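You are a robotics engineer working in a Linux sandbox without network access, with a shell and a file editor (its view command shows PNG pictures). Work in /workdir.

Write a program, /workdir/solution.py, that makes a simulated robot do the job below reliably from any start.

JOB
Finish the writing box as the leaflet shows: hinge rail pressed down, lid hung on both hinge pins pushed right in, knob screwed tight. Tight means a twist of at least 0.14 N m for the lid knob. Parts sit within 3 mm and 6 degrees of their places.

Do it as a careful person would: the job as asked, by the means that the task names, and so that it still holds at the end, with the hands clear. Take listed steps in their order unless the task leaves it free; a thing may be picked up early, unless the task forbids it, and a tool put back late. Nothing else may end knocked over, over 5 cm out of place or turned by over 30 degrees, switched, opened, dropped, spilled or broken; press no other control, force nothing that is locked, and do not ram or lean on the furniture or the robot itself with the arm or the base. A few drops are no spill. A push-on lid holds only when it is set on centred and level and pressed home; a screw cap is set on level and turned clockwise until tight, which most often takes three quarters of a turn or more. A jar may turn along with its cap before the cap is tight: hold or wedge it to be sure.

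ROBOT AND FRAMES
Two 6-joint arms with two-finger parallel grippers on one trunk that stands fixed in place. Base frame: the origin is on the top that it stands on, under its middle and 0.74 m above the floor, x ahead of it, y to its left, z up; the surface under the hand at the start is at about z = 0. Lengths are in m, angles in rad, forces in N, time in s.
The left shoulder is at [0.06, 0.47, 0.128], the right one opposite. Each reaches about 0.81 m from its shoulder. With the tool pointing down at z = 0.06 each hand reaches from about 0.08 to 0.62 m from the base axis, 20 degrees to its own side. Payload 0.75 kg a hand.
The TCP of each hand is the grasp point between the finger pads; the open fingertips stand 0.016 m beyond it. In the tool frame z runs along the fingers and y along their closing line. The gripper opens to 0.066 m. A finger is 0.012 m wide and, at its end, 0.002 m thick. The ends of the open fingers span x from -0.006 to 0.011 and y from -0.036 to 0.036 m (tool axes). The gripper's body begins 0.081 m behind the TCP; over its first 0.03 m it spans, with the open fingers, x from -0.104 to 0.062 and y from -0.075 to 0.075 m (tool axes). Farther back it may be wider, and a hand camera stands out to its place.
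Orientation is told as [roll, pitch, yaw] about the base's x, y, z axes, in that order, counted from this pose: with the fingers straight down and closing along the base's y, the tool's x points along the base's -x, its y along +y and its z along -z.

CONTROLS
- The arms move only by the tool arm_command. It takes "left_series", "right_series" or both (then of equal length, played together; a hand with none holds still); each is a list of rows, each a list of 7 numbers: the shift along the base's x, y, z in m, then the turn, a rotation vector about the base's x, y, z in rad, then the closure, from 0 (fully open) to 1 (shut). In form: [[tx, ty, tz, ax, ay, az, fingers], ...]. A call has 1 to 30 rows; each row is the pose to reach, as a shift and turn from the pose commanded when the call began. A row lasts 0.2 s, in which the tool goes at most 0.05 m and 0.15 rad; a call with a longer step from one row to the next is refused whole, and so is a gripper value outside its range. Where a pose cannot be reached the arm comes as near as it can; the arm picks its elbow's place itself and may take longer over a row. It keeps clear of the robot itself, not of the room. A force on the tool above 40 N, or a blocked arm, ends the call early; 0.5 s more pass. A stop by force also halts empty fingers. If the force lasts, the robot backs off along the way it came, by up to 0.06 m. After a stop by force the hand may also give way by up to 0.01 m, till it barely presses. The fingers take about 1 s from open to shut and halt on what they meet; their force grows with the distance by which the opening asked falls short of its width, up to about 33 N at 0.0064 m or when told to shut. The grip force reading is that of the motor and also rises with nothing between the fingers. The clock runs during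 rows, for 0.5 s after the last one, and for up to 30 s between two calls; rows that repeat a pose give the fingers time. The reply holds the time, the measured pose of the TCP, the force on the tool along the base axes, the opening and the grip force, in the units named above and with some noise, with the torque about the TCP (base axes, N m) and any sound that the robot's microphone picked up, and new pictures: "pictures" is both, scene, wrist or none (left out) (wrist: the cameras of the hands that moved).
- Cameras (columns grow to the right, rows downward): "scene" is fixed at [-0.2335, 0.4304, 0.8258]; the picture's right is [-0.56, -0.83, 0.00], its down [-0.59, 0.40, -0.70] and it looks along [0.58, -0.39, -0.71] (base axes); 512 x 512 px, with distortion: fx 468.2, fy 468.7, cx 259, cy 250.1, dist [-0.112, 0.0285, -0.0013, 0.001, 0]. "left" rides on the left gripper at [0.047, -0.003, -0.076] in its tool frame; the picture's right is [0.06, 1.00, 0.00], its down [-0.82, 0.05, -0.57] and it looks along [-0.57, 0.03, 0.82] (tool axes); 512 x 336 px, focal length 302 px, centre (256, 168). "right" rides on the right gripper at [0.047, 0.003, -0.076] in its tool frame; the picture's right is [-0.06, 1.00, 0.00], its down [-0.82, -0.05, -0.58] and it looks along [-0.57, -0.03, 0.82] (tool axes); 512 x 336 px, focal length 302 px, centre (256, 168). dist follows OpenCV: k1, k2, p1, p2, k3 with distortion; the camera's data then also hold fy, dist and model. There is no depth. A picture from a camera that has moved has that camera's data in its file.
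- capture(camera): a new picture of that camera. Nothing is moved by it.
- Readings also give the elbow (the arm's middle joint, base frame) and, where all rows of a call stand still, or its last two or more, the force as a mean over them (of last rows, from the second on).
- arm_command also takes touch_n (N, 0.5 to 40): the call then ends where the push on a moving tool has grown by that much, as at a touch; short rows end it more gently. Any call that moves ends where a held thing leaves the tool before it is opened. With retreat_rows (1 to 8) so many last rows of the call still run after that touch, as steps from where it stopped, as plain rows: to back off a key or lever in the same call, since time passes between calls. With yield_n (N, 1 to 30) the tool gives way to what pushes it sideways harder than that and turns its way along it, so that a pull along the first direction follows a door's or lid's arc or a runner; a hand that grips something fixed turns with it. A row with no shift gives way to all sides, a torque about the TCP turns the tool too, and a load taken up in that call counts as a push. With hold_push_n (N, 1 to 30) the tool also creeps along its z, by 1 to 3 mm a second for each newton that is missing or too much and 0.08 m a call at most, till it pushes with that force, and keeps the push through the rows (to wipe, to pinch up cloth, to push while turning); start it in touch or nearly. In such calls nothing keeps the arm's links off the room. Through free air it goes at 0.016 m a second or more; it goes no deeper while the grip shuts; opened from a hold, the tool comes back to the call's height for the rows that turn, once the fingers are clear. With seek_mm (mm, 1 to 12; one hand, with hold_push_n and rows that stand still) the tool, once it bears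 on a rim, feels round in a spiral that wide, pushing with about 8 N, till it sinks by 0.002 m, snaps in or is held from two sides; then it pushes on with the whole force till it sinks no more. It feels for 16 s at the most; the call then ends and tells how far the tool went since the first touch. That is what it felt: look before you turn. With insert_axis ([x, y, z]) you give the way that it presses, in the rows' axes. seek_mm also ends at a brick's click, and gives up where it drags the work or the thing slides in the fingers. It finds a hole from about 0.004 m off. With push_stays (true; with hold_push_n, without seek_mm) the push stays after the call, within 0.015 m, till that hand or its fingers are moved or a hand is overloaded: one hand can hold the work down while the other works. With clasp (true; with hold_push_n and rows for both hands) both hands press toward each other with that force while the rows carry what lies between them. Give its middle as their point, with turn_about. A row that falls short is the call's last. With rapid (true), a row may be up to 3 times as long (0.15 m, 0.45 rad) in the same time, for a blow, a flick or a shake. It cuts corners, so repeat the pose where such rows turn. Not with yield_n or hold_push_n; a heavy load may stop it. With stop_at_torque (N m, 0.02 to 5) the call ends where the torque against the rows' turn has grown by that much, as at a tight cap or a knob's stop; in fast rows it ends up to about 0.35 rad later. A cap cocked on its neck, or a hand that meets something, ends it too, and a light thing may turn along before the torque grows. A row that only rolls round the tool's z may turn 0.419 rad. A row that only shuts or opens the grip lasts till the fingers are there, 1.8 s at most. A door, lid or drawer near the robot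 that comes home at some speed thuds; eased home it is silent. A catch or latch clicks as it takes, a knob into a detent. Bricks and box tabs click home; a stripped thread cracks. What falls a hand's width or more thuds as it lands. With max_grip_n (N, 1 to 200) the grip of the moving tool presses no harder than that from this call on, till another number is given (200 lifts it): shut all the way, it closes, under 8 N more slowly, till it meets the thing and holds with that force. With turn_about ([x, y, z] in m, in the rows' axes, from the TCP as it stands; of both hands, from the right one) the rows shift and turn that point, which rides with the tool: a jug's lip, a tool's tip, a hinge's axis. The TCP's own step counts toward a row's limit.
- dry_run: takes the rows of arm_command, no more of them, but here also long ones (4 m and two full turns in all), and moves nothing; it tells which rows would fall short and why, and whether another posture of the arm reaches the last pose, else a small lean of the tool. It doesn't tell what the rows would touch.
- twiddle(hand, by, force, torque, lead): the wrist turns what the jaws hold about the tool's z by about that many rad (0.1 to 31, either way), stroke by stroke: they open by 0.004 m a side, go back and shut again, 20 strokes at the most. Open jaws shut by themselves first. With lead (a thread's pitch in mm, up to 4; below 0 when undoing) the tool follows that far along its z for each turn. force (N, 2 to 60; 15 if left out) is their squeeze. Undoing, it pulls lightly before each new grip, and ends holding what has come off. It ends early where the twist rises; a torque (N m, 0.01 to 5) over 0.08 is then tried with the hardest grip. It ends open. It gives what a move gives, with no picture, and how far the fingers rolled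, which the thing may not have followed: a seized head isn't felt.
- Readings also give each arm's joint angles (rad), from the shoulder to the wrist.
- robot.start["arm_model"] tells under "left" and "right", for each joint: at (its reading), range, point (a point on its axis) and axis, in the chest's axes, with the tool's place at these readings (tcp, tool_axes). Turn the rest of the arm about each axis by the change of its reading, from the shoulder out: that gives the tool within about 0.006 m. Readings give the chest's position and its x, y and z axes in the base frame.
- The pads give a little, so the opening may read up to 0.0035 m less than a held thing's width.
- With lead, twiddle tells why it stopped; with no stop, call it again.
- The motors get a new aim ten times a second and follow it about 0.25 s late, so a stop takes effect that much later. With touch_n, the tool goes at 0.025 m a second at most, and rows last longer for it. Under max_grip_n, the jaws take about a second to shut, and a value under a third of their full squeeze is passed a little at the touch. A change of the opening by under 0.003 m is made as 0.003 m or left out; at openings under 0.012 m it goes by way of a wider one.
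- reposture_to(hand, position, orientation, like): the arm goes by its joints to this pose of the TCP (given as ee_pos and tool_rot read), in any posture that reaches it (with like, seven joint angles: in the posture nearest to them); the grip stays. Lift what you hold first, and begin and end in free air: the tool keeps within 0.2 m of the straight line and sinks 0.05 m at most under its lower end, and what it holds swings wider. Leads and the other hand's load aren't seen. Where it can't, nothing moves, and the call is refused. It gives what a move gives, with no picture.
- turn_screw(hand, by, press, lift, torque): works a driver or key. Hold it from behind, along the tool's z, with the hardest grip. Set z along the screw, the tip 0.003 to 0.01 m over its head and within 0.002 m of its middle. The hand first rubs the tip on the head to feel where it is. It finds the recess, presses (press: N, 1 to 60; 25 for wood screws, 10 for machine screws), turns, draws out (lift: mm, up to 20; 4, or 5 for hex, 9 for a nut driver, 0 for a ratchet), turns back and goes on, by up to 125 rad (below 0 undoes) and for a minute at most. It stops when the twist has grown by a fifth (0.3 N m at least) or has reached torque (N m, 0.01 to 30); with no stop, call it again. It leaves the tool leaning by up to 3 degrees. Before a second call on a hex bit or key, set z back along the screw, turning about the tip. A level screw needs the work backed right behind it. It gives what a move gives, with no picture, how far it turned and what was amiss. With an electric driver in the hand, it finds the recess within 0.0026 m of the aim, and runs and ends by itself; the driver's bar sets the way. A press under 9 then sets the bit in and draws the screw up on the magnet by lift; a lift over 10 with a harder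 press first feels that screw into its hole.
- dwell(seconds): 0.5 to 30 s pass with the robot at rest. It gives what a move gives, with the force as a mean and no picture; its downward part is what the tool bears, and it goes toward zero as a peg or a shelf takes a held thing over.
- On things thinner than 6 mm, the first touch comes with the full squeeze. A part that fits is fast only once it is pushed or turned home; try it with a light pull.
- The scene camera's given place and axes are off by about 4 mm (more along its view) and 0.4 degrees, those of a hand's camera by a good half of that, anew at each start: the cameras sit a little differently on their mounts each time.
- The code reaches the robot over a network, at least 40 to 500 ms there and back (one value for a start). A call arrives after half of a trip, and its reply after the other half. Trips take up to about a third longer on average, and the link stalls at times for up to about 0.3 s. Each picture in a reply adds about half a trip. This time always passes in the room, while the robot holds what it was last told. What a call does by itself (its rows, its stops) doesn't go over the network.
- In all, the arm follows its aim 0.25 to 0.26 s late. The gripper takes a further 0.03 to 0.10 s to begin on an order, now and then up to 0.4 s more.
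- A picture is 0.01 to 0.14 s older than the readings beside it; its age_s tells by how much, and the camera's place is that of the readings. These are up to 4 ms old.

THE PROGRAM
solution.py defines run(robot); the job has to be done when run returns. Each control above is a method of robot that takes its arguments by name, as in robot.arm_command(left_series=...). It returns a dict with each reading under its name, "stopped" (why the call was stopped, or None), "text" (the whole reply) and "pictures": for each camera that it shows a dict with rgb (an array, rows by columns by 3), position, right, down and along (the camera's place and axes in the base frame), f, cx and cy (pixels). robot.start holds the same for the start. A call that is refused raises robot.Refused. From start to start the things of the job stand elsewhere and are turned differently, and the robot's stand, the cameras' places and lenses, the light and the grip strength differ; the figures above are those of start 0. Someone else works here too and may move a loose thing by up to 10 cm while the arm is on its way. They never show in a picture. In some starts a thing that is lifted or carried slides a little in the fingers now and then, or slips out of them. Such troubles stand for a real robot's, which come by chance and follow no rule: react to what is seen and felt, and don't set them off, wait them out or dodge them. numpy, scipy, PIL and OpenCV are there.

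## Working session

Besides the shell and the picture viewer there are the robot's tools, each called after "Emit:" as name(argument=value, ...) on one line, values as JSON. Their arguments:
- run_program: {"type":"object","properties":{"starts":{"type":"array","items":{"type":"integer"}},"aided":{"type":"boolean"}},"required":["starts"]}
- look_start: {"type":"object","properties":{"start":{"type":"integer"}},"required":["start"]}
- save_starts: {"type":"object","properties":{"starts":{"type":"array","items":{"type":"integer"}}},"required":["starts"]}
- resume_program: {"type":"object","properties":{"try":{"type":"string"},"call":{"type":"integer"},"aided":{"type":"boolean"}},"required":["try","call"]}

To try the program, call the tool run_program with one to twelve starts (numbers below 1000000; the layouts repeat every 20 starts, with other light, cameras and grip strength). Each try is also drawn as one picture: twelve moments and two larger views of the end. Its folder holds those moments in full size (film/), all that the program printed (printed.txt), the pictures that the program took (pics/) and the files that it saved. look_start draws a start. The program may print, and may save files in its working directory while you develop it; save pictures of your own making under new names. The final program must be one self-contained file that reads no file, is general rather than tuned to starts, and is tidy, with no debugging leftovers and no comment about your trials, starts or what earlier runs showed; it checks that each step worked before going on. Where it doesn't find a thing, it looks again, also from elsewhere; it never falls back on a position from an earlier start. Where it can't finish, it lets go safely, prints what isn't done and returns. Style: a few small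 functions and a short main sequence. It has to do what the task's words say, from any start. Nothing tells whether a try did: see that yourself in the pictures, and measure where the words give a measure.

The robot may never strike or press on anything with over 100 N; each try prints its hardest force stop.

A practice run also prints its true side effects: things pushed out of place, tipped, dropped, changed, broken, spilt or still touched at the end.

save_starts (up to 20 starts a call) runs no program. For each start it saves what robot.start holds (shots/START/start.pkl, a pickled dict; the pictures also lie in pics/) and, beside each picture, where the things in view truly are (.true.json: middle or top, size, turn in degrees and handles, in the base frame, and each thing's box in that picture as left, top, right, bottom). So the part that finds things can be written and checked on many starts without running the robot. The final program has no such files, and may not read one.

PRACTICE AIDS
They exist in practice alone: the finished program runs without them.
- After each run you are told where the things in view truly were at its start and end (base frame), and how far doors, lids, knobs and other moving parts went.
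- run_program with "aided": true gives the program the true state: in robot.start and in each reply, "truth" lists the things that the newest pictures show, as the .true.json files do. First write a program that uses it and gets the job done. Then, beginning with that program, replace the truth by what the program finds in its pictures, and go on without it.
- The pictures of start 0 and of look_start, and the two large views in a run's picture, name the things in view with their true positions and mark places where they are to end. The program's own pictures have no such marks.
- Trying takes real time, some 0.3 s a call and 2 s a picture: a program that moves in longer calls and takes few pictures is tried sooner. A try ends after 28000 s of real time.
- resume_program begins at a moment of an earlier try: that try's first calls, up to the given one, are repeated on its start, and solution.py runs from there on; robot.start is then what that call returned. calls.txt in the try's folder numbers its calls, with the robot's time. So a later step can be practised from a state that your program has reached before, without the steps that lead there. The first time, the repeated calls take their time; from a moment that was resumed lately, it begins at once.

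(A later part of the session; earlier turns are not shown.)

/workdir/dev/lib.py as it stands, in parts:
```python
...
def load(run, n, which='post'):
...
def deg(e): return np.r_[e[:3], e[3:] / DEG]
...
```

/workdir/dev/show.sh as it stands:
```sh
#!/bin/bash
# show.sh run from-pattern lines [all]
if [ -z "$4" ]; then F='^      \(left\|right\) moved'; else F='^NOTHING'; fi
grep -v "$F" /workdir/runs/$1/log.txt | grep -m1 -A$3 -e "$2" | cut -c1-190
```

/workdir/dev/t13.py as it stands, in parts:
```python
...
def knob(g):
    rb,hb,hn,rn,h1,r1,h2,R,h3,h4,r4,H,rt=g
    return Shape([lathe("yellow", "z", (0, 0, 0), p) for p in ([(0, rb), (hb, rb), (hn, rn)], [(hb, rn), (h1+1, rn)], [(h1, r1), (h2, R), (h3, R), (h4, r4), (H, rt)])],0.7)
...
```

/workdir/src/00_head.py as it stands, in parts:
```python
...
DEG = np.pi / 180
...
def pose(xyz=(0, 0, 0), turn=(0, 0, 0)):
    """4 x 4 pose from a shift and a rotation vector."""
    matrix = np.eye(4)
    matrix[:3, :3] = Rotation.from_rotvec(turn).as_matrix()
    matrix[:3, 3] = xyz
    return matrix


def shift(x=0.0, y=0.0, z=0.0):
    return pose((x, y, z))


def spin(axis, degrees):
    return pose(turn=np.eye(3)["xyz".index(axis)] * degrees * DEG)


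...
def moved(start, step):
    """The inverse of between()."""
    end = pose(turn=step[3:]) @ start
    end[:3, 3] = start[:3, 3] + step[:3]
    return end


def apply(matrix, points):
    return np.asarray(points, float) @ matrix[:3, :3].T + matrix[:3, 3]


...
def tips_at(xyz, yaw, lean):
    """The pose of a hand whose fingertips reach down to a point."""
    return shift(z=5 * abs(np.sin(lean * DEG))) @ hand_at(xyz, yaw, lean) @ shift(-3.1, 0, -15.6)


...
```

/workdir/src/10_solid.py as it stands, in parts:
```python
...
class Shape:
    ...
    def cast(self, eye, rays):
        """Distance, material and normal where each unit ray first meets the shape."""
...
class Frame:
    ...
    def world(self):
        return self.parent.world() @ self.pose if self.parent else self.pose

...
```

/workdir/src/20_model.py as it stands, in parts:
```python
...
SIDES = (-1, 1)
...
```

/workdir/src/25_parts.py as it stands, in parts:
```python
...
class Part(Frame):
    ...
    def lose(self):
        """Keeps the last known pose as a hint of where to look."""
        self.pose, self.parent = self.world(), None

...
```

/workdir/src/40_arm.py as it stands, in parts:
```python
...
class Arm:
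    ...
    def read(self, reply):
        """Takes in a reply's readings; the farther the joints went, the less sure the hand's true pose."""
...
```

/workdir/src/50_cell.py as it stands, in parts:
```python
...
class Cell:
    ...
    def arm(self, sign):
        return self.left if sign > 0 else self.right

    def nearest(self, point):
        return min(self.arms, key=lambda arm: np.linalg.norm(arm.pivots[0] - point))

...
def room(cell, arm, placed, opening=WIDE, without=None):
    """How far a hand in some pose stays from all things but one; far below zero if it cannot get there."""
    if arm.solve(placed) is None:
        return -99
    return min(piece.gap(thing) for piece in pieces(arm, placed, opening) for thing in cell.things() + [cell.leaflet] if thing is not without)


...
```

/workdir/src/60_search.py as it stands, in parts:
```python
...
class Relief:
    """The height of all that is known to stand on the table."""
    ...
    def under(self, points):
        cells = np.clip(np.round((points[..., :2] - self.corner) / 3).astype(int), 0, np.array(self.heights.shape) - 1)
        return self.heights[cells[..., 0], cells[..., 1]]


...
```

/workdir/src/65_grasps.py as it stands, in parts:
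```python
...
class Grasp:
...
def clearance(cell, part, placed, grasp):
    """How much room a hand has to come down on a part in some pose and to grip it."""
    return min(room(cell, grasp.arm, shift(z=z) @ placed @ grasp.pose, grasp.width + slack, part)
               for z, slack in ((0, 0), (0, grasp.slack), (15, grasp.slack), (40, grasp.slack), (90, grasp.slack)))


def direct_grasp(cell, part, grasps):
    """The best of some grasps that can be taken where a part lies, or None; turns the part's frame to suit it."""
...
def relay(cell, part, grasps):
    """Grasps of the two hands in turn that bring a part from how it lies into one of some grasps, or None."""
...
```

```bash
cd /workdir && ls runs/030_start5 | head -80 | tr '\n' ' '; echo; dev/show.sh 030_start5 "EXPERIMENT" 140; cat dev/v.py dev/lib.py
```

```text
L001.pkl L002.pkl L003.pkl L004.pkl L005.pkl L006.pkl L007.pkl L008.pkl L009.pkl L010.pkl L011.pkl L012.pkl L013.pkl L014.pkl L015.pkl L016.pkl L017.pkl L018.pkl L019.pkl L020.pkl L021.pkl L022.pkl L023.pkl L024.pkl L025.pkl L026.pkl L027.pkl L028.pkl L029.pkl L030.pkl L031.pkl L032.pkl L033.pkl L034.pkl L035.pkl L036.pkl L037.pkl L038.pkl L039.pkl L040.pkl L041.pkl L042.pkl L043.pkl L044.pkl L045.pkl L046.pkl L047.pkl L048.pkl L049.pkl L050.pkl L051.pkl L052.pkl L053.pkl L054.pkl L055.pkl L056.pkl L057.pkl L058.pkl calls.txt cp_fit_partition_partition.pkl film film.png log.txt pics printed.txt solution.py 
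EXPERIMENT drop partition
TROUBLE call 45 dropped on purpose
search partition
close_views partition
  look 17 call 55 t 1.0 box [-0.06 -0.04  0.09]
  look 18 call 57 t 0.9 box [-0.13 -0.13  0.01]
  recognise 19 partition ['left', 'left'] t 21 q 0.74 [-50.34 117.69  18.82 -90.44  -4.07   2.38] est-true [-0.8  0.6  0.6] yaw -146.0 tilt 90
close_views partition
  look 20 call 61 t 1.2 box [-0.34  0.09 -0.  ]
  look 21 call 63 t 1.1 box [ 0.07  0.19 -0.06]
  recognise 22 partition ['left', 'left'] t 17 q 0.78 [ -50.33  117.54   18.26    4.69 -125.95 -125.07] est-true [-0.7  0.5  0.1] yaw -146.0 tilt 90
direct_grasp partition
  direct_grasp -> [] 6
relay partition
  relay ->
drag partition
TROUBLE call 65 the partition lies so that it cannot be taken
search partition
close_views partition
  look 23 call 69 t 0.8 box [-0.19  0.05  0.08]
  look 24 call 71 t 0.8 box [-0.11  0.21 -0.15]
  recognise 25 partition ['left', 'left'] t 9 q 0.83 [ -50.43  117.63   18.35    4.87 -125.98 -125.07] est-true [-0.9  0.6  0.2] yaw -146.0 tilt 90
close_views partition
  look 26 call 75 t 1.0 box [-0.31  0.04 -0.05]
  look 27 call 77 t 0.8 box [ 0.01  0.14 -0.  ]
  recognise 28 partition ['left', 'left'] t 9 q 0.81 [ -50.17  117.43   18.23    4.25 -126.03 -124.86] est-true [-0.5  0.4  0. ] yaw -146.0 tilt 90
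direct_grasp partition
  direct_grasp -> [] 6
relay partition
  relay ->
drag partition
TROUBLE call 79 the partition lies so that it cannot be taken
search partition
close_views partition
  look 29 call 83 t 0.8 box [-0.12  0.11  0.17]
  look 30 call 85 t 0.8 box [ 0.14  0.3  -0.22]
  recognise 31 partition ['left', 'left'] t 10 q 0.82 [ -50.37  117.57   18.31    5.28 -125.95 -125.05] est-true [-0.9  0.5  0.2] yaw -146.0 tilt 90
close_views partition
  look 32 call 89 t 0.8 box [-0.35  0.04 -0.05]
  look 33 call 91 t 0.9 box [0.08 0.24 0.02]
  recognise 34 partition ['left', 'left'] t 9 q 0.79 [ -52.96  159.41   17.91   -3.97  124.73 -125.81] est-true [-0.6  0.5  0.1] yaw -146.0 tilt 90
direct_grasp partition
  direct_grasp -> [] 6
relay partition
  relay ->
drag partition
TROUBLE call 93 the partition lies so that it cannot be taken
search partition
close_views partition
  look 35 call 97 t 0.8 box [-0.28  0.13 -0.01]
  look 36 call 99 t 0.7 box [0.09 0.22 0.03]
  recognise 37 partition ['left', 'left'] t 10 q 0.79 [-50.24 117.5   18.26 -90.45  -3.01   2.83] est-true [-0.6  0.5  0.1] yaw -146.0 tilt 90
close_views partition
  look 38 call 103 t 0.9 box [-0.17  0.37  0.13]
  look 39 call 105 t 0.8 box [0.11 0.05 0.04]
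  recognise 40 partition ['left', 'left'] t 9 q 0.78 [-50.47 117.69  18.52 -90.36  -3.81   2.7 ] est-true [-1.   0.6  0.4] yaw -146.0 tilt 90
direct_grasp partition
  direct_grasp -> [] 6
relay partition
  relay ->
drag partition
TROUBLE call 107 the partition lies so that it cannot be taken
search partition
close_views partition
  look 41 call 111 t 0.8 box [-0.33  0.13  0.  ]
  look 42 call 113 t 0.8 box [-0.01  0.24 -0.14]
  recognise 43 partition ['left', 'left'] t 9 q 0.80 [ -50.38  117.62   18.36    4.91 -125.94 -125.06] est-true [-0.8  0.6  0.2] yaw -146.0 tilt 90
close_views partition
  look 44 call 117 t 0.9 box [-0.28  0.48  0.24]
  look 45 call 119 t 0.8 box [ 0.24  0.31 -0.03]
  recognise 46 partition ['left', 'left'] t 9 q 0.81 [ -50.41  117.55   18.24    4.73 -125.91 -125.07] est-true [-0.8  0.5  0.1] yaw -146.0 tilt 90
direct_grasp partition
  direct_grasp -> [] 6
relay partition
  relay ->
drag partition
TROUBLE call 121 the partition lies so that it cannot be taken
search partition
close_views partition
  look 47 call 125 t 0.7 box [-0.33  0.3   0.09]
  look 48 call 127 t 0.8 box [0.06 0.14 0.  ]
  recognise 49 partition ['left', 'left'] t 9 q 0.79 [ -50.51  117.6    18.46    5.21 -125.98 -125.07] est-true [-1.   0.5  0.3] yaw -146.0 tilt 90
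close_views partition
  look 50 call 131 t 0.9 box [-0.31  0.29  0.05]
  look 51 call 133 t 0.8 box [0.12 0.18 0.05]
  recognise 52 partition ['left', 'left'] t 9 q 0.80 [-50.43 117.6   18.44 -90.36  -3.6    2.71] est-true [-0.9  0.5  0.3] yaw -146.0 tilt 90
direct_grasp partition
  direct_grasp -> [] 6
relay partition
  relay ->
drag partition
TROUBLE call 135 the partition lies so that it cannot be taken
search partition
close_views partition
  look 53 call 139 t 0.8 box [-0.39  0.17 -0.  ]
  look 54 call 141 t 0.8 box [-0.06  0.24 -0.13]
  recognise 55 partition ['left', 'left'] t 9 q 0.80 [ -50.38  117.58   18.33    4.85 -125.98 -125.05] est-true [-0.8  0.5  0.2] yaw -146.0 tilt 90
close_views partition
  look 56 call 145 t 0.8 box [-0.29  0.23 -0.03]
  look 57 call 147 t 0.9 box [ 0.07  0.32 -0.01]
  recognise 58 partition ['left', 'left'] t 9 q 0.81 [-50.26 117.53  18.3  -90.46  -3.31   2.77] est-true [-0.7  0.5  0.1] yaw -146.0 tilt 90
direct_grasp partition
  direct_grasp -> [] 6
relay partition
  relay ->
drag partition
clear_away
import sys
exec(open('/workdir/dev/lib.py').read())
ims=[];labs=[]
for a in sys.argv[2:]:
    run,n=a.split(':'); 
    cell,views,free=load('/workdir/runs/'+run,int(n))
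    for v in views: ims.append(overlay(v,cell.bodies(),sc=1.5,gamma=0.8)); labs.append(a+' '+v.frame.name)
sheet(ims,2,sys.argv[1],labs)
import glob, json, pickle, os, sys, time
for f in sorted(glob.glob('/workdir/src/[0-8]*.py')): exec(open(f).read())
np.set_printoptions(precision=2, suppress=True, linewidth=200)
DOWN = np.diag([-1., 1, -1, 1])
def reading(d, h):
    T = np.eye(4); T[:3, :3] = Rotation.from_euler('xyz', d[h + '_tool_rot']).as_matrix() @ DOWN[:3, :3]; T[:3, 3] = np.array(d[h + '_ee_pos']) * 1000
    return T
def campose(c):
    T = np.eye(4); T[:3, :3] = Rotation.from_matrix(np.array([c['right'], c['down'], c['along']]).T).as_matrix(); T[:3, 3] = np.array(c['position']) * 1000
    return T
def overlay(view, bodies, sc=2, wanted=None, all_edges=False, crop=None, gamma=1.0):
    im = cv2.resize((255 * (np.clip(view.rgb[..., ::-1], 0, 255) / 255) ** gamma).astype(np.uint8), None, fx=sc, fy=sc, interpolation=cv2.INTER_CUBIC)
    e = Edges(view, bodies, wanted or bodies, gap=2.0 if sc > 2 else 3.0)
    if len(e.pixels):
        e.measure(3)
        ok = np.minimum(2 * match(e.place, e.strength, np.zeros(len(e.place)), 1.0).max(1), 1) > 0.5
        for p, g in zip(e.pixels, ok):
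            cv2.circle(im, tuple(int(v) for v in np.round(((p + .5) * sc - .5) * 16)), 12, (0, 255, 0) if g else (255, 0, 255), -1, cv2.LINE_AA, 4)
    if crop: im = im[int(crop[1] * sc):int(crop[3] * sc), int(crop[0] * sc):int(crop[2] * sc)]
    return im
def sheet(ims, cols, out, labels=None):
    w = max(i.shape[1] for i in ims); h = max(i.shape[0] for i in ims)
    W = np.zeros((h * ((len(ims) + cols - 1) // cols), w * cols, 3), np.uint8)
    for k, i in enumerate(ims):
        W[k // cols * h:k // cols * h + i.shape[0], k % cols * w:k % cols * w + i.shape[1]] = i
        cv2.putText(W, str(labels[k] if labels else k), (k % cols * w + 4, k // cols * h + 16), 0, .55, (0, 255, 255), 1, cv2.LINE_AA)
    cv2.imwrite(out, W)
def ortho(v, z, xr, yr, sc=4, gamma=0.8, step=10, placed=np.eye(4), axes='xyz'):
    """picture: right = first range's... rows = x, columns = y"""
    xs = np.arange(xr[0], xr[1], 1 / sc); ys = np.arange(yr[0], yr[1], 1 / sc)
    X, Y = np.meshgrid(xs, ys, indexing='ij'); P = np.zeros(X.shape + (3,))
    for a, val in zip(axes, (X, Y, z)): P[..., 'xyz'.index(a)] = val
    px = v.pixels(P, placed); im = v.sample(px) * v.inside(px, 0)[..., None]
    im = np.ascontiguousarray((255 * (np.clip(im[..., ::-1], 0, 255) / 255) ** gamma).astype(np.uint8))
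    for x in range(int(np.ceil(xr[0] / step)) * step, xr[1], step):
        for y in range(int(np.ceil(yr[0] / step)) * step, yr[1], step):
            cv2.circle(im, (int((y - yr[0]) * sc), int((x - xr[0]) * sc)), 1, (0, 255, 0), -1)
        cv2.putText(im, str(x), (0, int((x - xr[0]) * sc) + 4), 0, .38, (255, 255, 0))
    for y in range(int(np.ceil(yr[0] / step)) * step, yr[1], step):
        cv2.putText(im, str(y), (int((y - yr[0]) * sc) - 10, im.shape[0] - 4), 0, .38, (255, 255, 0))
    return im
def frames_of(cell): return [cell.board, cell.box, cell.scene] + cell.parts + [f for a in cell.arms for f in (a.hand, a.camera)]
class Fake:
    start = pickle.load(open('/workdir/shots/1/start.pkl', 'rb'))
def load(run, n, which='post'):
    d = pickle.load(open(glob.glob(f'/workdir/runs/{run:03d}_*/L{n:03d}.pkl')[0] if isinstance(run, int) else f'{run}/L{n:03d}.pkl', 'rb')); s = d[which]
    cell = Cell(Fake); fr = frames_of(cell)
    for f, (p, c, parent) in zip(fr, s['frames']): f.pose, f.cov, f.parent = p, c, None if parent is None else fr[parent]
    for p in cell.parts:
        if 'parts' in s and fr.index(p) not in s['parts']: p.parent = None
    for a, o in zip(cell.arms, s['openings']):
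        a.opening = o
        for finger, k in zip(a.fingers, SIDES): finger.pose = shift(y=k * o / 2)
    cams = dict(left=cell.left.camera, right=cell.right.camera, scene=cell.scene)
    views = [View(cams[v['name']], dict(v, rgb=cv2.imdecode(v['jpg'], 1)[..., ::-1])) for v in d['views']]
    shapes = [f for a in cell.arms for f in (a.hand, *a.fingers)]
    for v, saved in zip(views, d['views']):
        if 'world' in saved: v.frame = Frame(saved['name'], None, saved['world']); v.hands = [Frame(f.name, None, h, f.shape) for f, h in zip(shapes, saved['hands'])]
    return cell, views, [getattr(cell, a).hand for a in d['arms']] + [fr[i] for i in d['free']]
def deg(e): return np.r_[e[:3], e[3:] / DEG]
def load_cp(path):
    d = pickle.load(open(path, "rb"))
    class F: start = d["start"]
    cell = Cell(F); fr = frames_of(cell)
    for a, v in zip(cell.arms, d["arms"]): vars(a).update(v)
    for f, (p, c, parent) in zip(fr, d["frames"]): f.pose, f.cov, f.parent = p, c, None if parent is None else fr[parent]
    return cell
```

```bash
cd /workdir && python3 dev/v.py /tmp/a.png 030_start5:17 030_start5:18 030_start5:20 030_start5:21 && cat dev/t34.py && cat runs/030_start5/printed.txt | tail -5
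```

```text
exec(open('/workdir/dev/lib.py').read())
def setup(name):
    cell=Cell(Fake); cell.board.pose=shift(320,10)
    cell.lid.parent,cell.lid.pose=cell.board,shift(-10,-200,32.3); cell.knob.parent,cell.knob.pose=cell.board,shift(-90,200,15)
    for p in cell.parts:
        if p.name==name: return cell,p
        p.parent,p.pose=cell.box,p.seat
def lay(cell,p,x,y,yaw,rest,z0=15):
    T=spin('z',yaw)@rest@shift(*-p.shape.middle); p.parent=cell.board; p.pose=shift(x,y,z0-apply(T,p.shape.corners)[:,2].min())@T
cases=[('partition',-20,170,20,spin('x',90),15),('partition',-47,26,55,spin('x',90),21),('partition',-47,0,90,spin('x',90),21),('partition',-45,30,0,spin('x',90),65),('partition',-25,130,100,spin('x',-90),15),
 ('knob',-30,180,20,spin('x',72),15),('knob',-30,180,20,spin('x',180),15),('knob',-30,180,140,spin('x',72),15),
 ('pen rest',40,140,20,spin('y',90),15),('pen rest',40,140,70,spin('y',180),15),('pen rest',60,100,70,spin('y',0),15),
 ('hinge rail',70,-100,10,spin('y',165),15),('hinge rail',70,-100,10,spin('y',90),15),('hinge rail',70,-100,170,spin('y',0),15),('lid',-50,-220,10,spin('y',180),15),('lid',-50,200,10,spin('y',0),15),('left pin',-30,-200,40,spin('x',3.3),15)]
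for k in (map(int,sys.argv[1:]) if len(sys.argv)>1 else range(len(cases))):
    name,x,y,yaw,rest,z0=cases[k]
    cell,p=setup(name); lay(cell,p,x,y,yaw,rest,z0); arm=cell.arm(p.side); t0=time.time()
    if name!='lid' and name!='partition' and name!='hinge rail': pass
    if name=='hinge rail': cell.lid.pose=shift(-60,-220,32.3)
    if name=='lid': cell.knob.parent=None
    gs=[Grasp(arm,g,p.width) for g in p.grasps]; gs=[g for g in gs if clearance(cell,p,cell.box.world()@p.seat,g)>-1.5]
    g=direct_grasp(cell,p,gs); ch=[g] if g else relay(cell,p,gs)
    print(k,name,(x,y,yaw),'t %.0f'%(time.time()-t0),'clear %.1f'%clearance(cell,p,p.world(),ch[0]) if ch else None,flush=True)
    for i,g in enumerate(ch or []):
        print('      ',g.arm.side,g.width,'tcp',g.pose[:3,3].round(),'z',g.pose[:3,2].round(2),'y',g.pose[:3,1].round(2), 'lean %.0f'%(np.arccos(-(p.world()@g.pose)[2,2])/DEG) if i==0 else 'angle %.0f'%(np.arccos(g.pose[:3,2]@ch[i-1].pose[:3,2])/DEG))
trouble: the partition lies so that it cannot be taken
trouble: the partition lies so that it cannot be taken
trouble: the partition lies so that it cannot be taken
trouble: the partition lies so that it cannot be taken
gave up: the partition lies so that it cannot be taken
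```

View /tmp/a.png

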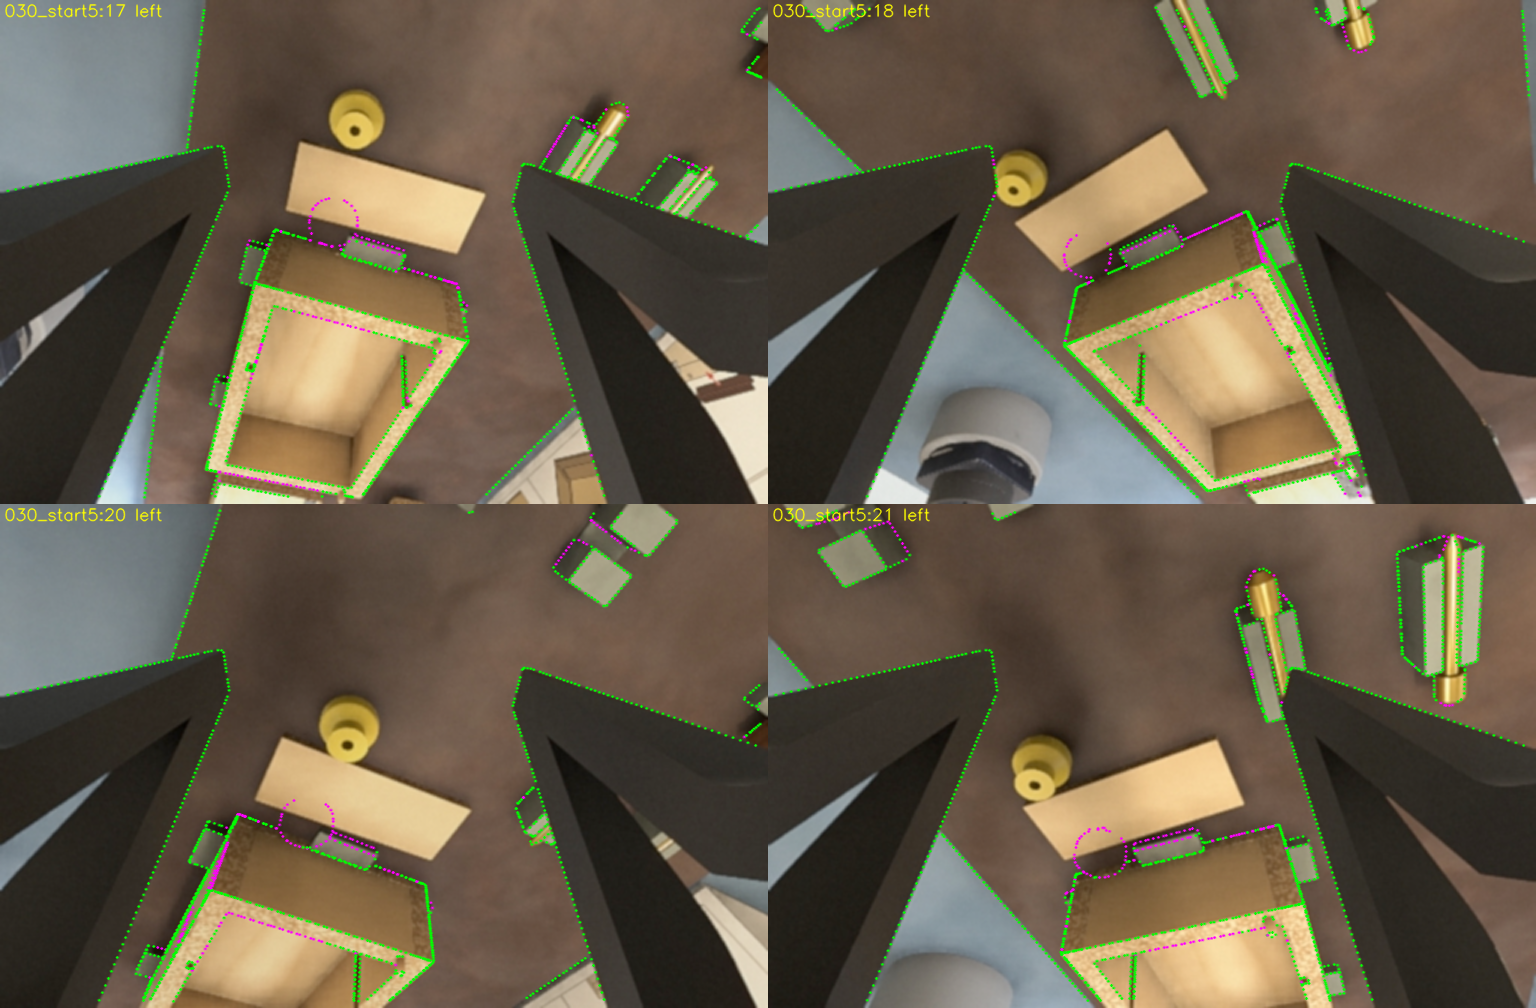

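```bash
cd /workdir && cat > dev/t35.py <<'E'
exec(open('/workdir/dev/lib.py').read())
for ghost in (True, False):
    cell,views,free=load('/workdir/runs/030_start5',22)
    p=cell.partition; arm=cell.left
    if not ghost: cell.knob.pose=shift(-81,178,39)@spin('x',180)
    t0=time.time()
    gs=[Grasp(arm,g,p.width) for g in p.grasps]; gs=[g for g in gs if clearance(cell,p,cell.box.world()@p.seat,g)>-1.5]
    g=direct_grasp(cell,p,gs); ch=[g] if g else relay(cell,p,gs)
    print(ghost,'t %.0f'%(time.time()-t0),'clear %.1f'%clearance(cell,p,p.world(),ch[0]) if ch else None,flush=True)
    for i,g in enumerate(ch or []):
        print('      ',g.arm.side,g.width,'tcp',g.pose[:3,3].round(),'z',g.pose[:3,2].round(2),'y',g.pose[:3,1].round(2))
E
python3 dev/t35.py; dev/show.sh 030_start17 "EXPERIMENT" 110
```

```text
True t 60 None
False t 60 None
EXPERIMENT drop partition
TROUBLE call 44 dropped on purpose
search partition
close_views partition
  look 17 call 53 t 0.9 box [-0.13 -0.06  0.11]
  look 18 call 55 t 1.1 box [ 0.12  0.12 -0.06]
  recognise 19 partition ['left', 'left'] t 19 q 0.64 [-56.7  144.71  20.65 -37.79   4.08  -0.98] est-true [ -2.2 -14.4   1.2] yaw -90.0 tilt 0
close_views partition
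  look 20 call 59 t 1.4 box [-0.28 -0.08 -0.01]
  look 21 call 61 t 0.8 box [0.04 0.15 0.  ]
  recognise 22 partition ['left', 'left'] t 16 q 0.57 [-46.68 141.18  20.03 -40.81  -7.82   3.4 ] est-true [  3.3 -17.2  -0.3] yaw -90.0 tilt 0
direct_grasp partition
  direct_grasp -> [4] 6
take partition
  look 23 call 67 t 1.9 box [-0.33 -0.26 -0.04]
      partition moved [-0.61  1.81  1.33 -0.    0.36 -0.05] at [-47.27 143.57  19.78 -40.81  -7.5    3.26] est-true [  2.6 -15.   -0.5] yaw -90.0 tilt 0
      REFIT partition at [-46.45 141.41  20.03 -40.8   -7.84   3.44] est-true [  3.3 -17.2  -0.3] yaw -90.0 tilt 0 [0.16, 0.24, 0.13, 0.24, 0.05, 0.2, 0.42, 0.18, 0.36, 0.14, 0.33, 0.12]
TROUBLE call 67 the partition is not where it was
search partition
close_views partition
  look 24 call 72 t 1.1 box [-0.25  0.04  0.06]
  look 25 call 74 t 1.5 box [-0.05  0.04 -0.02]
  recognise 26 partition ['left', 'left'] t 16 q 0.82 [-55.93 144.5   20.31   4.24  57.83 170.35] est-true [ -2.  -14.7   0.9] yaw -90.0 tilt 0
close_views partition
  look 27 call 78 t 1.4 box [-0.28 -0.01  0.  ]
  look 28 call 80 t 0.9 box [0.04 0.06 0.03]
  recognise 29 partition ['left', 'left'] t 9 q 0.57 [-60.03 171.48  54.98  -4.69 161.45 -58.75] est-true [ -3.9 -13.9   3.1] yaw -90.0 tilt 0
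direct_grasp partition
  direct_grasp -> [4] 6
take partition
  look 30 call 84 t 1.5 box [-0.33 -0.32 -0.03]
      partition moved [ 0.79  1.26  0.98 -0.07  0.74 -0.63] at [-52.79 146.77  23.2  -39.94  -7.82   2.34] est-true [ -3.  -12.1   3.1] yaw -90.0 tilt 0
      REFIT partition at [-53.42 145.1   23.17 -39.91  -8.31   3.21] est-true [ -3.9 -13.9   3.1] yaw -90.0 tilt 0 [0.23, 0.22, 0.35, 0.21, 0.34, 0.47, 0.31, 0.41, 0.27, 0.24, 0.1, 0.28]
TROUBLE call 84 the partition is not where it was
search partition
close_views partition
  look 31 call 89 t 0.8 box [-0.02 -0.12  0.2 ]
  look 32 call 91 t 0.9 box [-0.01  0.2  -0.03]
  recognise 33 partition ['left', 'left'] t 10 q 0.60 [-56.03 145.84  20.56 -36.66   2.94  -0.97] est-true [ -1.9 -13.6   1.4] yaw -90.0 tilt 0
close_views partition
  look 34 call 95 t 0.9 box [-0.3  -0.08  0.04]
  look 35 call 97 t 0.7 box [0.17 0.11 0.13]
  recognise 36 partition ['left', 'left'] t 9 q 0.93 [-53.64 171.8   15.04   0.54   1.24 179.84] est-true [-0.5  0.1  0. ] yaw -90.0 tilt 0
direct_grasp partition
  direct_grasp -> [0] 6
take partition
  look 37 call 101 t 1.0 box [ 0.04 -0.34 -0.08]
      partition moved [ 0.11  0.3  -0.02  0.52 -0.57  0.28] at [-53.81 172.37  15.04  -0.25  -0.24   0.21] est-true [-0.6  0.2  0. ] yaw -90.0 tilt 0
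  look 38 call 106 t 0.6 box [ 0.11 -0.15  0.26]
      partition moved [ 0.03  0.11  0.13  0.27 -0.16 -0.04] at [-52.85 172.59  15.18   0.02  -0.4   -0.17] est-true [-0.7  0.2  0.1] yaw -90.0 tilt 0
  take -> left opening 4.8 F [ 1.01 -2.06 -0.38] off [ 0.67 -0.46  0.31 -0.19 -0.07 -0.05]
carry left partition
watch right
  look 39 call 118 t 1.7 box [-0.1  -0.35 -0.03]
      partition moved [-0.27 -0.2  -0.16  0.26  0.15  0.11] at [-45.54  28.29  97.83   0.2   -0.09   0.66] est-true [-0.6 -0.1 -0.2] yaw -89.0 tilt 0
align left partition 0.4
  look 40 call 133 t 1.2 box [ 0.1  -0.31 -0.04]
      partition moved [ 0.3  -0.58  0.6  -0.57  0.27  0.26] at [-43.31  29.92  66.61  -0.46   0.13  -0.01] est-true [-0.1 -1.2  0.6] yaw -90.0 tilt 0
      REFIT partition at [-43.31  29.92  66.61  -0.46   0.13  -0.01] est-true [-0.1 -1.2  0.6] yaw -90.0 tilt 0 [0.68, 0.65, 0.65, 0.69, 0.69, 0.51, 0.66, 0.37, 0.48, 0.47, 0.27, 0.43]
  look 41 call 148 t 1.6 box [ 0.12 -0.5  -0.09]
      partition moved [-0.19  0.09  0.03  0.09  0.1  -0.02] at [-46.43  29.83  67.33   0.01   0.07  -0.66] est-true [-0.2 -0.6  0.4] yaw -91.0 tilt 0
      REFIT partition at [-46.43  29.83  67.33   0.01   0.07  -0.66] est-true [-0.2 -0.6  0.4] yaw -91.0 tilt 0 [0.64, 0.64, 0.66, 0.66, 0.65, 0.6, 0.68, 0.5, 0.5, 0.64, 0.67, 0.38]
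  look 42 call 163 t 1.2 box [ 0.09 -0.54 -0.12]
      partition moved [-0.13 -0.1  -0.02  0.   -0.24  0.08] at [-45.68  29.72  66.16  -0.06  -0.23  -0.06] est-true [-0.6 -0.7  0.2] yaw -90.0 tilt 0
      REFIT partition at [-45.68  29.72  66.16  -0.06  -0.23  -0.06] est-true [-0.6 -0.7  0.2] yaw -90.0 tilt 0 [0.67, 0.67, 0.67, 0.66, 0.65, 0.52, 0.68, 0.66, 0.65, 0.66, 0.42, 0.48]
  look 43 call 178 t 1.2 box [ 0.09 -0.58 -0.05]
      partition moved [ 0.12  0.41  0.13  0.53  0.16 -0.05] at [-43.57  30.91  67.     0.7    0.38  -0.1 ] est-true [-0.3 -0.9  0. ] yaw -91.0 tilt 0
      REFIT partition at [-43.57  30.91  67.     0.7    0.38  -0.1 ] est-true [-0.3 -0.9  0. ] yaw -91.0 tilt 0 [0.69, 0.69, 0.69, 0.7, 0.7, 0.69, 0.63, 0.69, 0.33, 0.68, 0.69, 0.45]
  align -> [ 1.43  1.    0.34  1.43  0.82 -0.34]
feed left partition
  look 44 call 188 t 1.2 box [ 0.07 -0.39 -0.35]
      partition moved [ 0.    0.12 -0.37  0.16 -0.21 -0.18] at [-44.86  29.52  21.13  -0.34  -0.06   0.02] est-true [ 0.4 -0.5  0.2] yaw -90.0 tilt 0
  feed -> 0.2 [ 0.14 -0.5   0.09  0.14 -0.46  0.18] F [-0.6  0.7  5.6]
press left 15
  press -> False [ 0.92 -2.83 17.63]
confirm partition
  look 45 call 191 t 1.3 box [ 0.05 -0.4  -0.33]
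      partition moved [ 0.    0.1  -0.09  0.05 -0.13 -0.07] at [-44.9   29.58  21.14  -0.45  -0.19  -0.1 ] est-true [ 0.3 -0.4  0.2] yaw -90.0 tilt 1
release left partition
confirm partition
  look 46 call 197 t 1.1 box [-0.   -0.41 -0.32]
      partition moved [-0.   -0.34 -0.46  0.76  0.07  0.07] at [-45.11  30.01  20.98   0.43  -0.13  -0.03] est-true [ 0.  -0.3  0. ] yaw -90.0 tilt 0
clear_away
```

```bash
cd /workdir && for r in 030_start9 030_start3 030_start11 030_start14; do echo "#### $r"; grep -v '^      \(left\|right\) moved' runs/$r/log.txt | sed -n '/EXPERIMENT/,$p' | grep -v '^  look\|partition moved' | cut -c1-200 | head -48; done
```

```text
#### 030_start9
EXPERIMENT drop partition
   TEXT call 42 heard: thud
TROUBLE call 43 dropped on purpose
search partition
close_views partition
  recognise 19 partition ['left', 'left'] t 15 q 0.96 [ -49.78  112.22   14.74   -0.09   -0.91 -179.44] est-true [ 0.2 -0.6 -0.3] yaw -89.0 tilt 0
close_views partition
  recognise 22 partition ['left', 'left'] t 11 q 0.97 [-49.72 112.67  56.84  -1.09 179.94  -0.69] est-true [ 0.3 -0.5 -0.2] yaw -89.0 tilt 0
direct_grasp partition
  direct_grasp -> [] 6
relay partition
  relay -> ('left', 6, array([-40.,  -0.,  -4.]), array([-0.,  0.,  1.])) ('right', 42, array([32.,  5., 21.]), array([-0.97, -0.26,  0.  ])) ('left', 6, array([ 0.,  0., 34.]), array([ 0.26,  0.  , -
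take partition
  take -> left opening 4.8 F [ 0.85 -0.16  2.28] off [-0.23  0.18 -0.34  0.12 -0.16 -0.09]
hand_over partition
take partition
  take -> right opening 40.800000000000004 F [-0.67 -0.67  0.25] off [ 0.37 -1.2  -0.3   0.15  0.   -0.34]
hand_over partition
take partition
  take -> left opening 4.8 F [ 0.19 -0.68 -0.03] off [ 0.87 -0.72 -0.4   0.01 -0.42 -0.12]
carry left partition
watch right
      REFIT partition at [-45.4   28.03 130.5   -0.38  -0.08   0.43] est-true [-0.4 -0.3  0.5] yaw -90.0 tilt 179 [0.67, 0.66, 0.67, 0.48, 0.66, 0.54, 0.49, 0.43, 0.29, 0.25, 0.26, 0.56]
align left partition 0.4
      REFIT partition at [-45.62  29.99  66.74   0.3    0.17  -0.32] est-true [-0.6  0.4 -0.2] yaw -91.0 tilt 180 [0.61, 0.6, 0.6, 0.61, 0.58, 0.6, 0.61, 0.42, 0.51, 0.51, 0.53, 0.64]
      REFIT partition at [-45.39  29.71  66.92  -0.22   0.17  -0.12] est-true [-0.4  0.4 -0.1] yaw -90.0 tilt 179 [0.59, 0.6, 0.59, 0.59, 0.57, 0.6, 0.6, 0.55, 0.39, 0.52, 0.47, 0.56]
      REFIT partition at [-44.96  30.    67.27   0.01  -0.22   0.23] est-true [-0.   0.5  0.3] yaw -90.0 tilt 180 [0.59, 0.59, 0.59, 0.6, 0.59, 0.57, 0.61, 0.27, 0.56, 0.58, 0.6, 0.55]
  align -> [ 0.04 -0.2   0.07  0.04  0.2   0.47]
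feed left partition
      REFIT partition at [-43.94  29.77  63.72  -0.17  -0.25  -0.19] est-true [ 0.3  0.1 -0.3] yaw -90.0 tilt 180 [0.59, 0.59, 0.6, 0.59, 0.6, 0.58, 0.6, 0.5, 0.62, 0.45, 0.42, 0.22]
  feed -> 42.9 [ 1.06 -0.06 42.5   1.06 -0.4  42.94] F [-2.2  3.8  6. ]
align left partition 0.4
      REFIT partition at [-44.37  30.66  66.81  -0.06  -0.07   0.27] est-true [-0.  -0.1 -0.2] yaw -90.0 tilt 179 [0.6, 0.6, 0.6, 0.6, 0.6, 0.61, 0.61, 0.52, 0.5, 0.64, 0.58, 0.39]
      REFIT partition at [-45.12  29.87  66.85   0.05   0.14  -0.13] est-true [ 0.3  0.  -0.1] yaw -90.0 tilt 179 [0.59, 0.6, 0.6, 0.6, 0.62, 0.61, 0.6, 0.5, 0.45, 0.6, 0.33, 0.28]
  align -> [-0.12 -0.02 -0.03 -0.12 -0.24 -0.28]
feed left partition
      REFIT partition at [-43.93  29.25  21.1   -0.18   0.51   1.3 ] est-true [ 0.7 -0.5  0.1] yaw -90.0 tilt 180 [0.7, 0.66, 0.66, 0.67, 0.65, 0.67, 0.67, 0.69, 0.31, 0.57, 0.62, 0.1]
  feed -> 0.6 [ 1.09 -1.9   0.56  1.06  0.41 -0.35] F [-1.1  2.7  6.2]
press left 15
  press -> False [ 1.71 -2.12 17.06]
confirm partition
      REFIT partition at [-43.91  28.97  21.34  -0.74   0.81   1.5 ] est-true [ 0.8 -0.5  0.4] yaw -90.0 tilt 179 [0.66, 0.68, 0.66, 0.67, 0.65, 0.37, 0.63, 0.66, 0.73, 0.57, 0.43, 0.34]
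release left partition
confirm partition
clear_away
#### 030_start3
EXPERIMENT drop partition
TROUBLE call 44 dropped on purpose
search partition
close_views partition
  recognise 19 partition ['left', 'left'] t 21 q 0.79 [-61.57   3.97  23.78  48.13  95.02  95.46] est-true [ 0.3 -0.5 -0.2] yaw 131.0 tilt 90
close_views partition
  recognise 22 partition ['right', 'right'] t 17 q 0.96 [-27.98  29.75  23.11  82.54 -41.19 -41.63] est-true [ 0.2  0.1 -0.7] yaw 131.0 tilt 90
direct_grasp partition
  direct_grasp -> [] 6
relay partition
  relay -> ('right', 42, array([  3., -13.,  21.]), array([-0.,  1., -0.])) ('left', 6, array([-25.,   0.,  34.]), array([ 0.26,  0.  , -0.97]))
take partition
  take -> right opening 40.800000000000004 F [-0.59 -1.59  0.88] off [-0.38 -0.47  0.79  0.12  0.1  -0.16]
hand_over partition
      GLIDE call 74 right far 20 err [-0.75 -1.95 -8.95 -0.88  0.69 -0.17] F [ 0.4  0.  -2.2]
take partition
  take -> left opening 4.8 F [ 1.17 -1.07  0.33] off [ 0.91  0.19  0.14 -0.15 -0.25 -0.13]
carry left partition
watch right
align left partition 0.4
  align -> [ 0.18  0.31 -0.2   0.18  0.28 -0.05]
feed left partition
  feed -> 44.1 [ 0.36 -3.18 44.01  0.36 -3.38 44.13] F [-0.1  0.4  4.5]
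align left partition 0.4
  align -> [-0.31  0.15 -0.03 -0.31  0.3  -0.09]
feed left partition
  feed -> 0.7 [-0.11 -0.43 -0.11 -0.11 -0.33  0.66] F [-0.4  2.6  3.3]
press left 15
  press -> False [ 0.78 -2.22 16.33]
confirm partition
release left partition
confirm partition
clear_away
#### 030_start11
EXPERIMENT drop partition
TROUBLE call 46 dropped on purpose
      GLIDE call 50 left far 40 err [-0.48  1.02 -0.7   0.01 -0.01 -0.1 ] F [-4.4  6.6 -2.1]
search partition
close_views partition
  recognise 19 partition ['left', 'left'] t 10 q 0.73 [-76.18  41.35  51.43  -0.49  37.13   0.16] est-true [-0.5 -0.5  0.2] yaw -90.0 tilt 37
close_views partition
  recognise 22 partition ['left', 'left'] t 21 q 0.70 [-50.82  41.69  84.86 170.14   0.63 -56.68] est-true [-0.4 -0.6  0.1] yaw -90.0 tilt 37
direct_grasp partition
  direct_grasp -> [2] 5
take partition
      GLIDE call 68 left far 97 err [-0.86  1.98  0.74 -0.01 -0.49 -0.17] F [-4.77  6.91 -2.2 ]
      GLIDE call 72 left far 3 err [-0.    0.24 -2.06  0.17 -0.08  0.07] F [ 4.5 -6.2  1.3]
      REFIT partition at [-76.01  41.89  51.27   0.06  36.89  -0.06] est-true [-0.7 -0.   0.1] yaw -90.0 tilt 37 [0.66, 0.66, 0.67, 0.68, 0.22, 0.67, 0.68, 0.71, 0.12, 0.57, 0.67, 0.28]
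  take -> left opening 4.8 F [-0.14  0.35 -0.08] off [ 0.65  0.82 -0.21  0.14 -0.14  0.17]
carry left partition
      GLIDE call 77 left far 50 err [-1.4  -3.5  -8.72  1.02  0.58 -0.38] F [ 3.69 -9.17  1.22]
watch right
align left partition 0.4
  align -> [ 0.16  0.35 -0.43  0.16  0.11 -0.58]
feed left partition
  feed -> 0.6 [-0.36 -0.19  0.37 -0.36 -0.16  0.57] F [-2.5  5.7 -0.7]
press left 15
  press -> False [ 2.81 -4.7  14.67]
confirm partition
release left partition
confirm partition
clear_away
#### 030_start14
EXPERIMENT drop partition
TROUBLE call 44 dropped on purpose
search partition
close_views partition
  recognise 19 partition ['left', 'left'] t 9 q 0.69 [-58.34 196.38  21.31  -0.53  52.26 172.13] est-true [  0.6 -11.9   2.8] yaw -90.0 tilt 0
close_views partition
  recognise 22 partition ['left', 'left'] t 22 q 0.94 [-58.46 219.26  14.97  -0.24   1.26 179.74] est-true [ 0.5 -0.4 -0. ] yaw -90.0 tilt 0
direct_grasp partition
  direct_grasp -> [0] 4
take partition
  take -> left opening 4.8 F [ 0.52 -0.18 -0.02] off [-0.76 -0.37 -0.29 -0.08 -0.03 -0.05]
carry left partition
watch right
align left partition 0.4
      GLIDE call 78 left far 30 err [  0.06   0.29 -10.39   0.58   0.23  -0.2 ] F [ 3.3 -8.4  0.6]
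      GLIDE call 83 left far 2 err [-0.13 -0.52 -0.83 -0.21  0.07  0.15] F [ 3.5 -6.   1.8]
  align -> [ 0.09 -0.18  0.3   0.09 -0.02  0.12]
feed left partition
  feed -> 43.4 [ 1.07 -0.27 42.77  1.07 -0.41 43.37] F [-0.8  2.2  4.3]
align left partition 0.4
  align -> [ 0.03 -0.08  0.7   0.03  0.37  0.51]
feed left partition
  feed -> 43.2 [ 0.33 -0.39 42.75  0.32 -0.44 43.24] F [-0.1  0.7  3.1]
align left partition 0.4
  align -> [ 0.23 -0.26 -0.29  0.23 -0.33 -0.33]
feed left partition
  feed -> 42.8 [ 0.22  0.27 42.06  0.22  0.19 42.77] F [1.  0.1 4.7]
align left partition 0.4
      GLIDE call 143 left far 2 err [-0.01  0.09 -1.76  0.04 -0.08  0.01] F [ 3.8 -6.5  0.6]
      GLIDE call 156 left far 1 err [-0.3  -0.45 -0.59 -0.14 -0.03  0.08] F [ 3.5 -6.4  1.6]
  align -> [0.29 0.21 0.25 0.29 0.21 0.42]
feed left partition
  feed -> 42.9 [ 0.79  0.4  42.19  0.79  0.62 42.93] F [ 0.5 -0.7  4.7]
align left partition 0.4
  align -> [-0.04 -0.15 -0.23 -0.04 -0.3  -0.74]
feed left partition
  feed -> 0.1 [-0.23 -0.23  0.11 -0.23 -0.02  0.01] F [-1.3  1.2  3.5]
press left 15
  press -> False [ 0.69 -1.4  15.8 ]
confirm partition
release left partition
      GLIDE call 205 left far 45 err [ 0.1  -0.11 -0.98 -0.06 -0.   -0.01] F [ 3.5 -6.3  1.6]
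confirm partition
clear_away
```

```bash
cd /workdir && grep -h GLIDE runs/030_*/log.txt | awk '{print}' | cut -c1-150 | wc -l; grep -h GLIDE runs/030_*/log.txt | cut -c1-150 | shuf -n 45 --random-source=solution.py; sed -n 38,52p runs/030_start5/calls.txt
```

```text
10
      GLIDE call 78 left far 30 err [  0.06   0.29 -10.39   0.58   0.23  -0.2 ] F [ 3.3 -8.4  0.6]
      GLIDE call 50 left far 40 err [-0.48  1.02 -0.7   0.01 -0.01 -0.1 ] F [-4.4  6.6 -2.1]
      GLIDE call 68 left far 97 err [-0.86  1.98  0.74 -0.01 -0.49 -0.17] F [-4.77  6.91 -2.2 ]
      GLIDE call 156 left far 1 err [-0.3  -0.45 -0.59 -0.14 -0.03  0.08] F [ 3.5 -6.4  1.6]
      GLIDE call 72 left far 3 err [-0.    0.24 -2.06  0.17 -0.08  0.07] F [ 4.5 -6.2  1.3]
      GLIDE call 74 right far 20 err [-0.75 -1.95 -8.95 -0.88  0.69 -0.17] F [ 0.4  0.  -2.2]
      GLIDE call 205 left far 45 err [ 0.1  -0.11 -0.98 -0.06 -0.   -0.01] F [ 3.5 -6.3  1.6]
      GLIDE call 143 left far 2 err [-0.01  0.09 -1.76  0.04 -0.08  0.01] F [ 3.8 -6.5  0.6]
      GLIDE call 77 left far 50 err [-1.4  -3.5  -8.72  1.02  0.58 -0.38] F [ 3.69 -9.17  1.22]
      GLIDE call 83 left far 2 err [-0.13 -0.52 -0.83 -0.21  0.07  0.15] F [ 3.5 -6.   1.8]
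38 91.8 s capture
39 93.9 s arm_command
40 95.6 s arm_command
41 97.6 s arm_command
42 100.1 s arm_command
43 102.4 s arm_command
44 103.9 s arm_command
45 105.5 s arm_command
46 106.4 s arm_command
47 107.6 s arm_command
48 109.1 s arm_command
49 110.8 s arm_command
50 112.8 s arm_command
51 113.7 s arm_command
52 116.0 s arm_command
```

```bash
cd /workdir && for r in runs/02[0-9]_*; do [ -f $r/log.txt ] && { echo "## $r: $(grep -c '=========' $r/log.txt) steps"; grep -h 'TROUBLE\|thud\|slip\|left the tool\|leaves' $r/log.txt | cut -c1-170 | head -6; }; done
```

```text
## runs/020_start1: 0 steps
## runs/021_start1: 0 steps
## runs/022_start1: 0 steps
## runs/023_start1: 0 steps
## runs/024_start1: 0 steps
## runs/025_start1: 0 steps
## runs/026_start6: 9 steps
TROUBLE call 623 the pen rest does not go in
## runs/026_start7: 1 steps
   TEXT call 39 stopped in row 13 (left hand): the held thing left the tool; the commanded pose is now the measured one
TROUBLE call 39 the left arm stopped: stopped in row 13 (left hand): the held thing left the tool; the commanded pose is now the measured one
TROUBLE call 49 the partition lies so that it cannot be taken
TROUBLE call 55 the partition lies so that it cannot be taken
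TROUBLE call 61 the partition lies so that it cannot be taken
TROUBLE call 67 the partition lies so that it cannot be taken
## runs/027_start0: 4 steps
TROUBLE call 123 the lid is not where it was
TROUBLE call 286 the left pin does not go right in
TROUBLE call 299 the fingers missed the left pin
TROUBLE call 353 the left pin is nowhere to be seen
TROUBLE call 408 the left pin is nowhere to be seen
TROUBLE call 463 the left pin is nowhere to be seen
## runs/027_start18: 4 steps
TROUBLE call 177 the lid does not sit right
TROUBLE call 373 the left pin does not go right in
TROUBLE call 384 the fingers missed the left pin
TROUBLE call 438 the left pin is nowhere to be seen
TROUBLE call 484 the left pin is nowhere to be seen
TROUBLE call 529 the left pin is nowhere to be seen
## runs/027_start19: 9 steps
TROUBLE call 162 the fingers missed the lid
## runs/027_start2: 1 steps
TROUBLE call 286 the partition is not where it was
TROUBLE call 348 the partition is nowhere to be seen
TROUBLE call 403 the partition is nowhere to be seen
TROUBLE call 458 the partition is nowhere to be seen
TROUBLE call 518 the partition is nowhere to be seen
## runs/027_start5: 5 steps
TROUBLE call 436 the right pin does not go right in
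TROUBLE call 446 the fingers missed the right pin
TROUBLE call 495 the right pin is nowhere to be seen
TROUBLE call 545 the right pin is nowhere to be seen
TROUBLE call 605 the right pin is nowhere to be seen
## runs/027_start9: 1 steps
   TEXT call 34 stopped in row 12 (left hand): the held thing left the tool; the commanded pose is now the measured one
TROUBLE call 34 the left arm stopped: stopped in row 12 (left hand): the held thing left the tool; the commanded pose is now the measured one
TROUBLE call 63 the partition lies so that it cannot be taken
TROUBLE call 103 the partition lies so that it cannot be taken
TROUBLE call 132 the partition lies so that it cannot be taken
TROUBLE call 156 the partition lies so that it cannot be taken
## runs/028_start0: 9 steps
TROUBLE call 156 the lid is not where it was
TROUBLE call 467 the knob does not sit right
## runs/028_start18: 9 steps
TROUBLE call 439 the knob is not where it was
## runs/028_start2: 9 steps
## runs/028_start5: 1 steps
TROUBLE call 60 the partition is not where it was
TROUBLE call 133 the partition does not sit right
TROUBLE call 156 the partition does not sit right
TROUBLE call 173 the partition does not sit right
TROUBLE call 181 the partition does not sit right
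TROUBLE call 189 the partition does not sit right
## runs/028_start7: 9 steps
   TEXT call 144 stopped in row 5 (right hand): the held thing left the tool; the commanded pose is now the measured one
TROUBLE call 144 the right arm stopped: stopped in row 5 (right hand): the held thing left the tool; the commanded pose is now the measured one
## runs/028_start9: 9 steps
## runs/029_start5: 0 steps
```

```bash
cd /workdir && cat > dev/t36.py <<'E'
exec(open('/workdir/dev/lib.py').read())
cell,views,free=load('/workdir/runs/030_start5',22)
part=cell.partition
cell.knob.pose=shift(-81,178,39)@spin('x',180)
placed = part.world()
points, middle = apply(placed, part.shape.probes), apply(placed, part.shape.solids[0].centre)
top = middle + (0, 0, 100 - cast([part], middle + (0, 0, 100), np.array([[0, 0, -1.0]]))[0][0])
print(middle, top)
part.lose()
relief, arm = Relief(cell), cell.nearest(middle)
level = np.abs(relief.heights - points[:, 2].min()) < 3
relief.heights = np.minimum(3 * (distance_transform_edt(level) - distance_transform_edt(~level)), 30)
steps = cell.rng.uniform(-1, 1, (3000, 6)) * (45, 45, 0, 0, 0, 0.6)
step = max(steps, key=lambda step: sum(weight * np.percentile(relief.under(apply(moved(shift(*middle), k * step), points - middle)), 3)
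                                       for k, weight in ((0.5, 0.3), (1, 1))) - 0.05 * np.linalg.norm(step[:3]))
print(deg(step))
opening = min(0.4 * part.shape.size, 40)
along = placed[:3, np.ptp(part.shape.corners, axis=0).argmax()]
for k in SIDES:
    for lean in (0,15,-15):
        start=tips_at(top, np.arctan2(along[1], along[0]) / DEG + 90 * k, lean)
        print(k,lean,room(cell,arm,start,opening),room(cell,arm,moved(start,step),opening))
E
python3 dev/t36.py
```

```text
[219.01 145.72  18.1 ] [219.01 145.72  21.1 ]
[-12.84  -0.5   -0.    -0.     0.    11.68]
-1 0 6.405117009801629 -99
-1 15 -99 -99
-1 -15 6.394894768800114 -99
1 0 6.405117003809849 6.405112818245819
1 15 6.3819538107573734 6.38194990045859
1 -15 3.590291438794708 -1.9793151872188455
```

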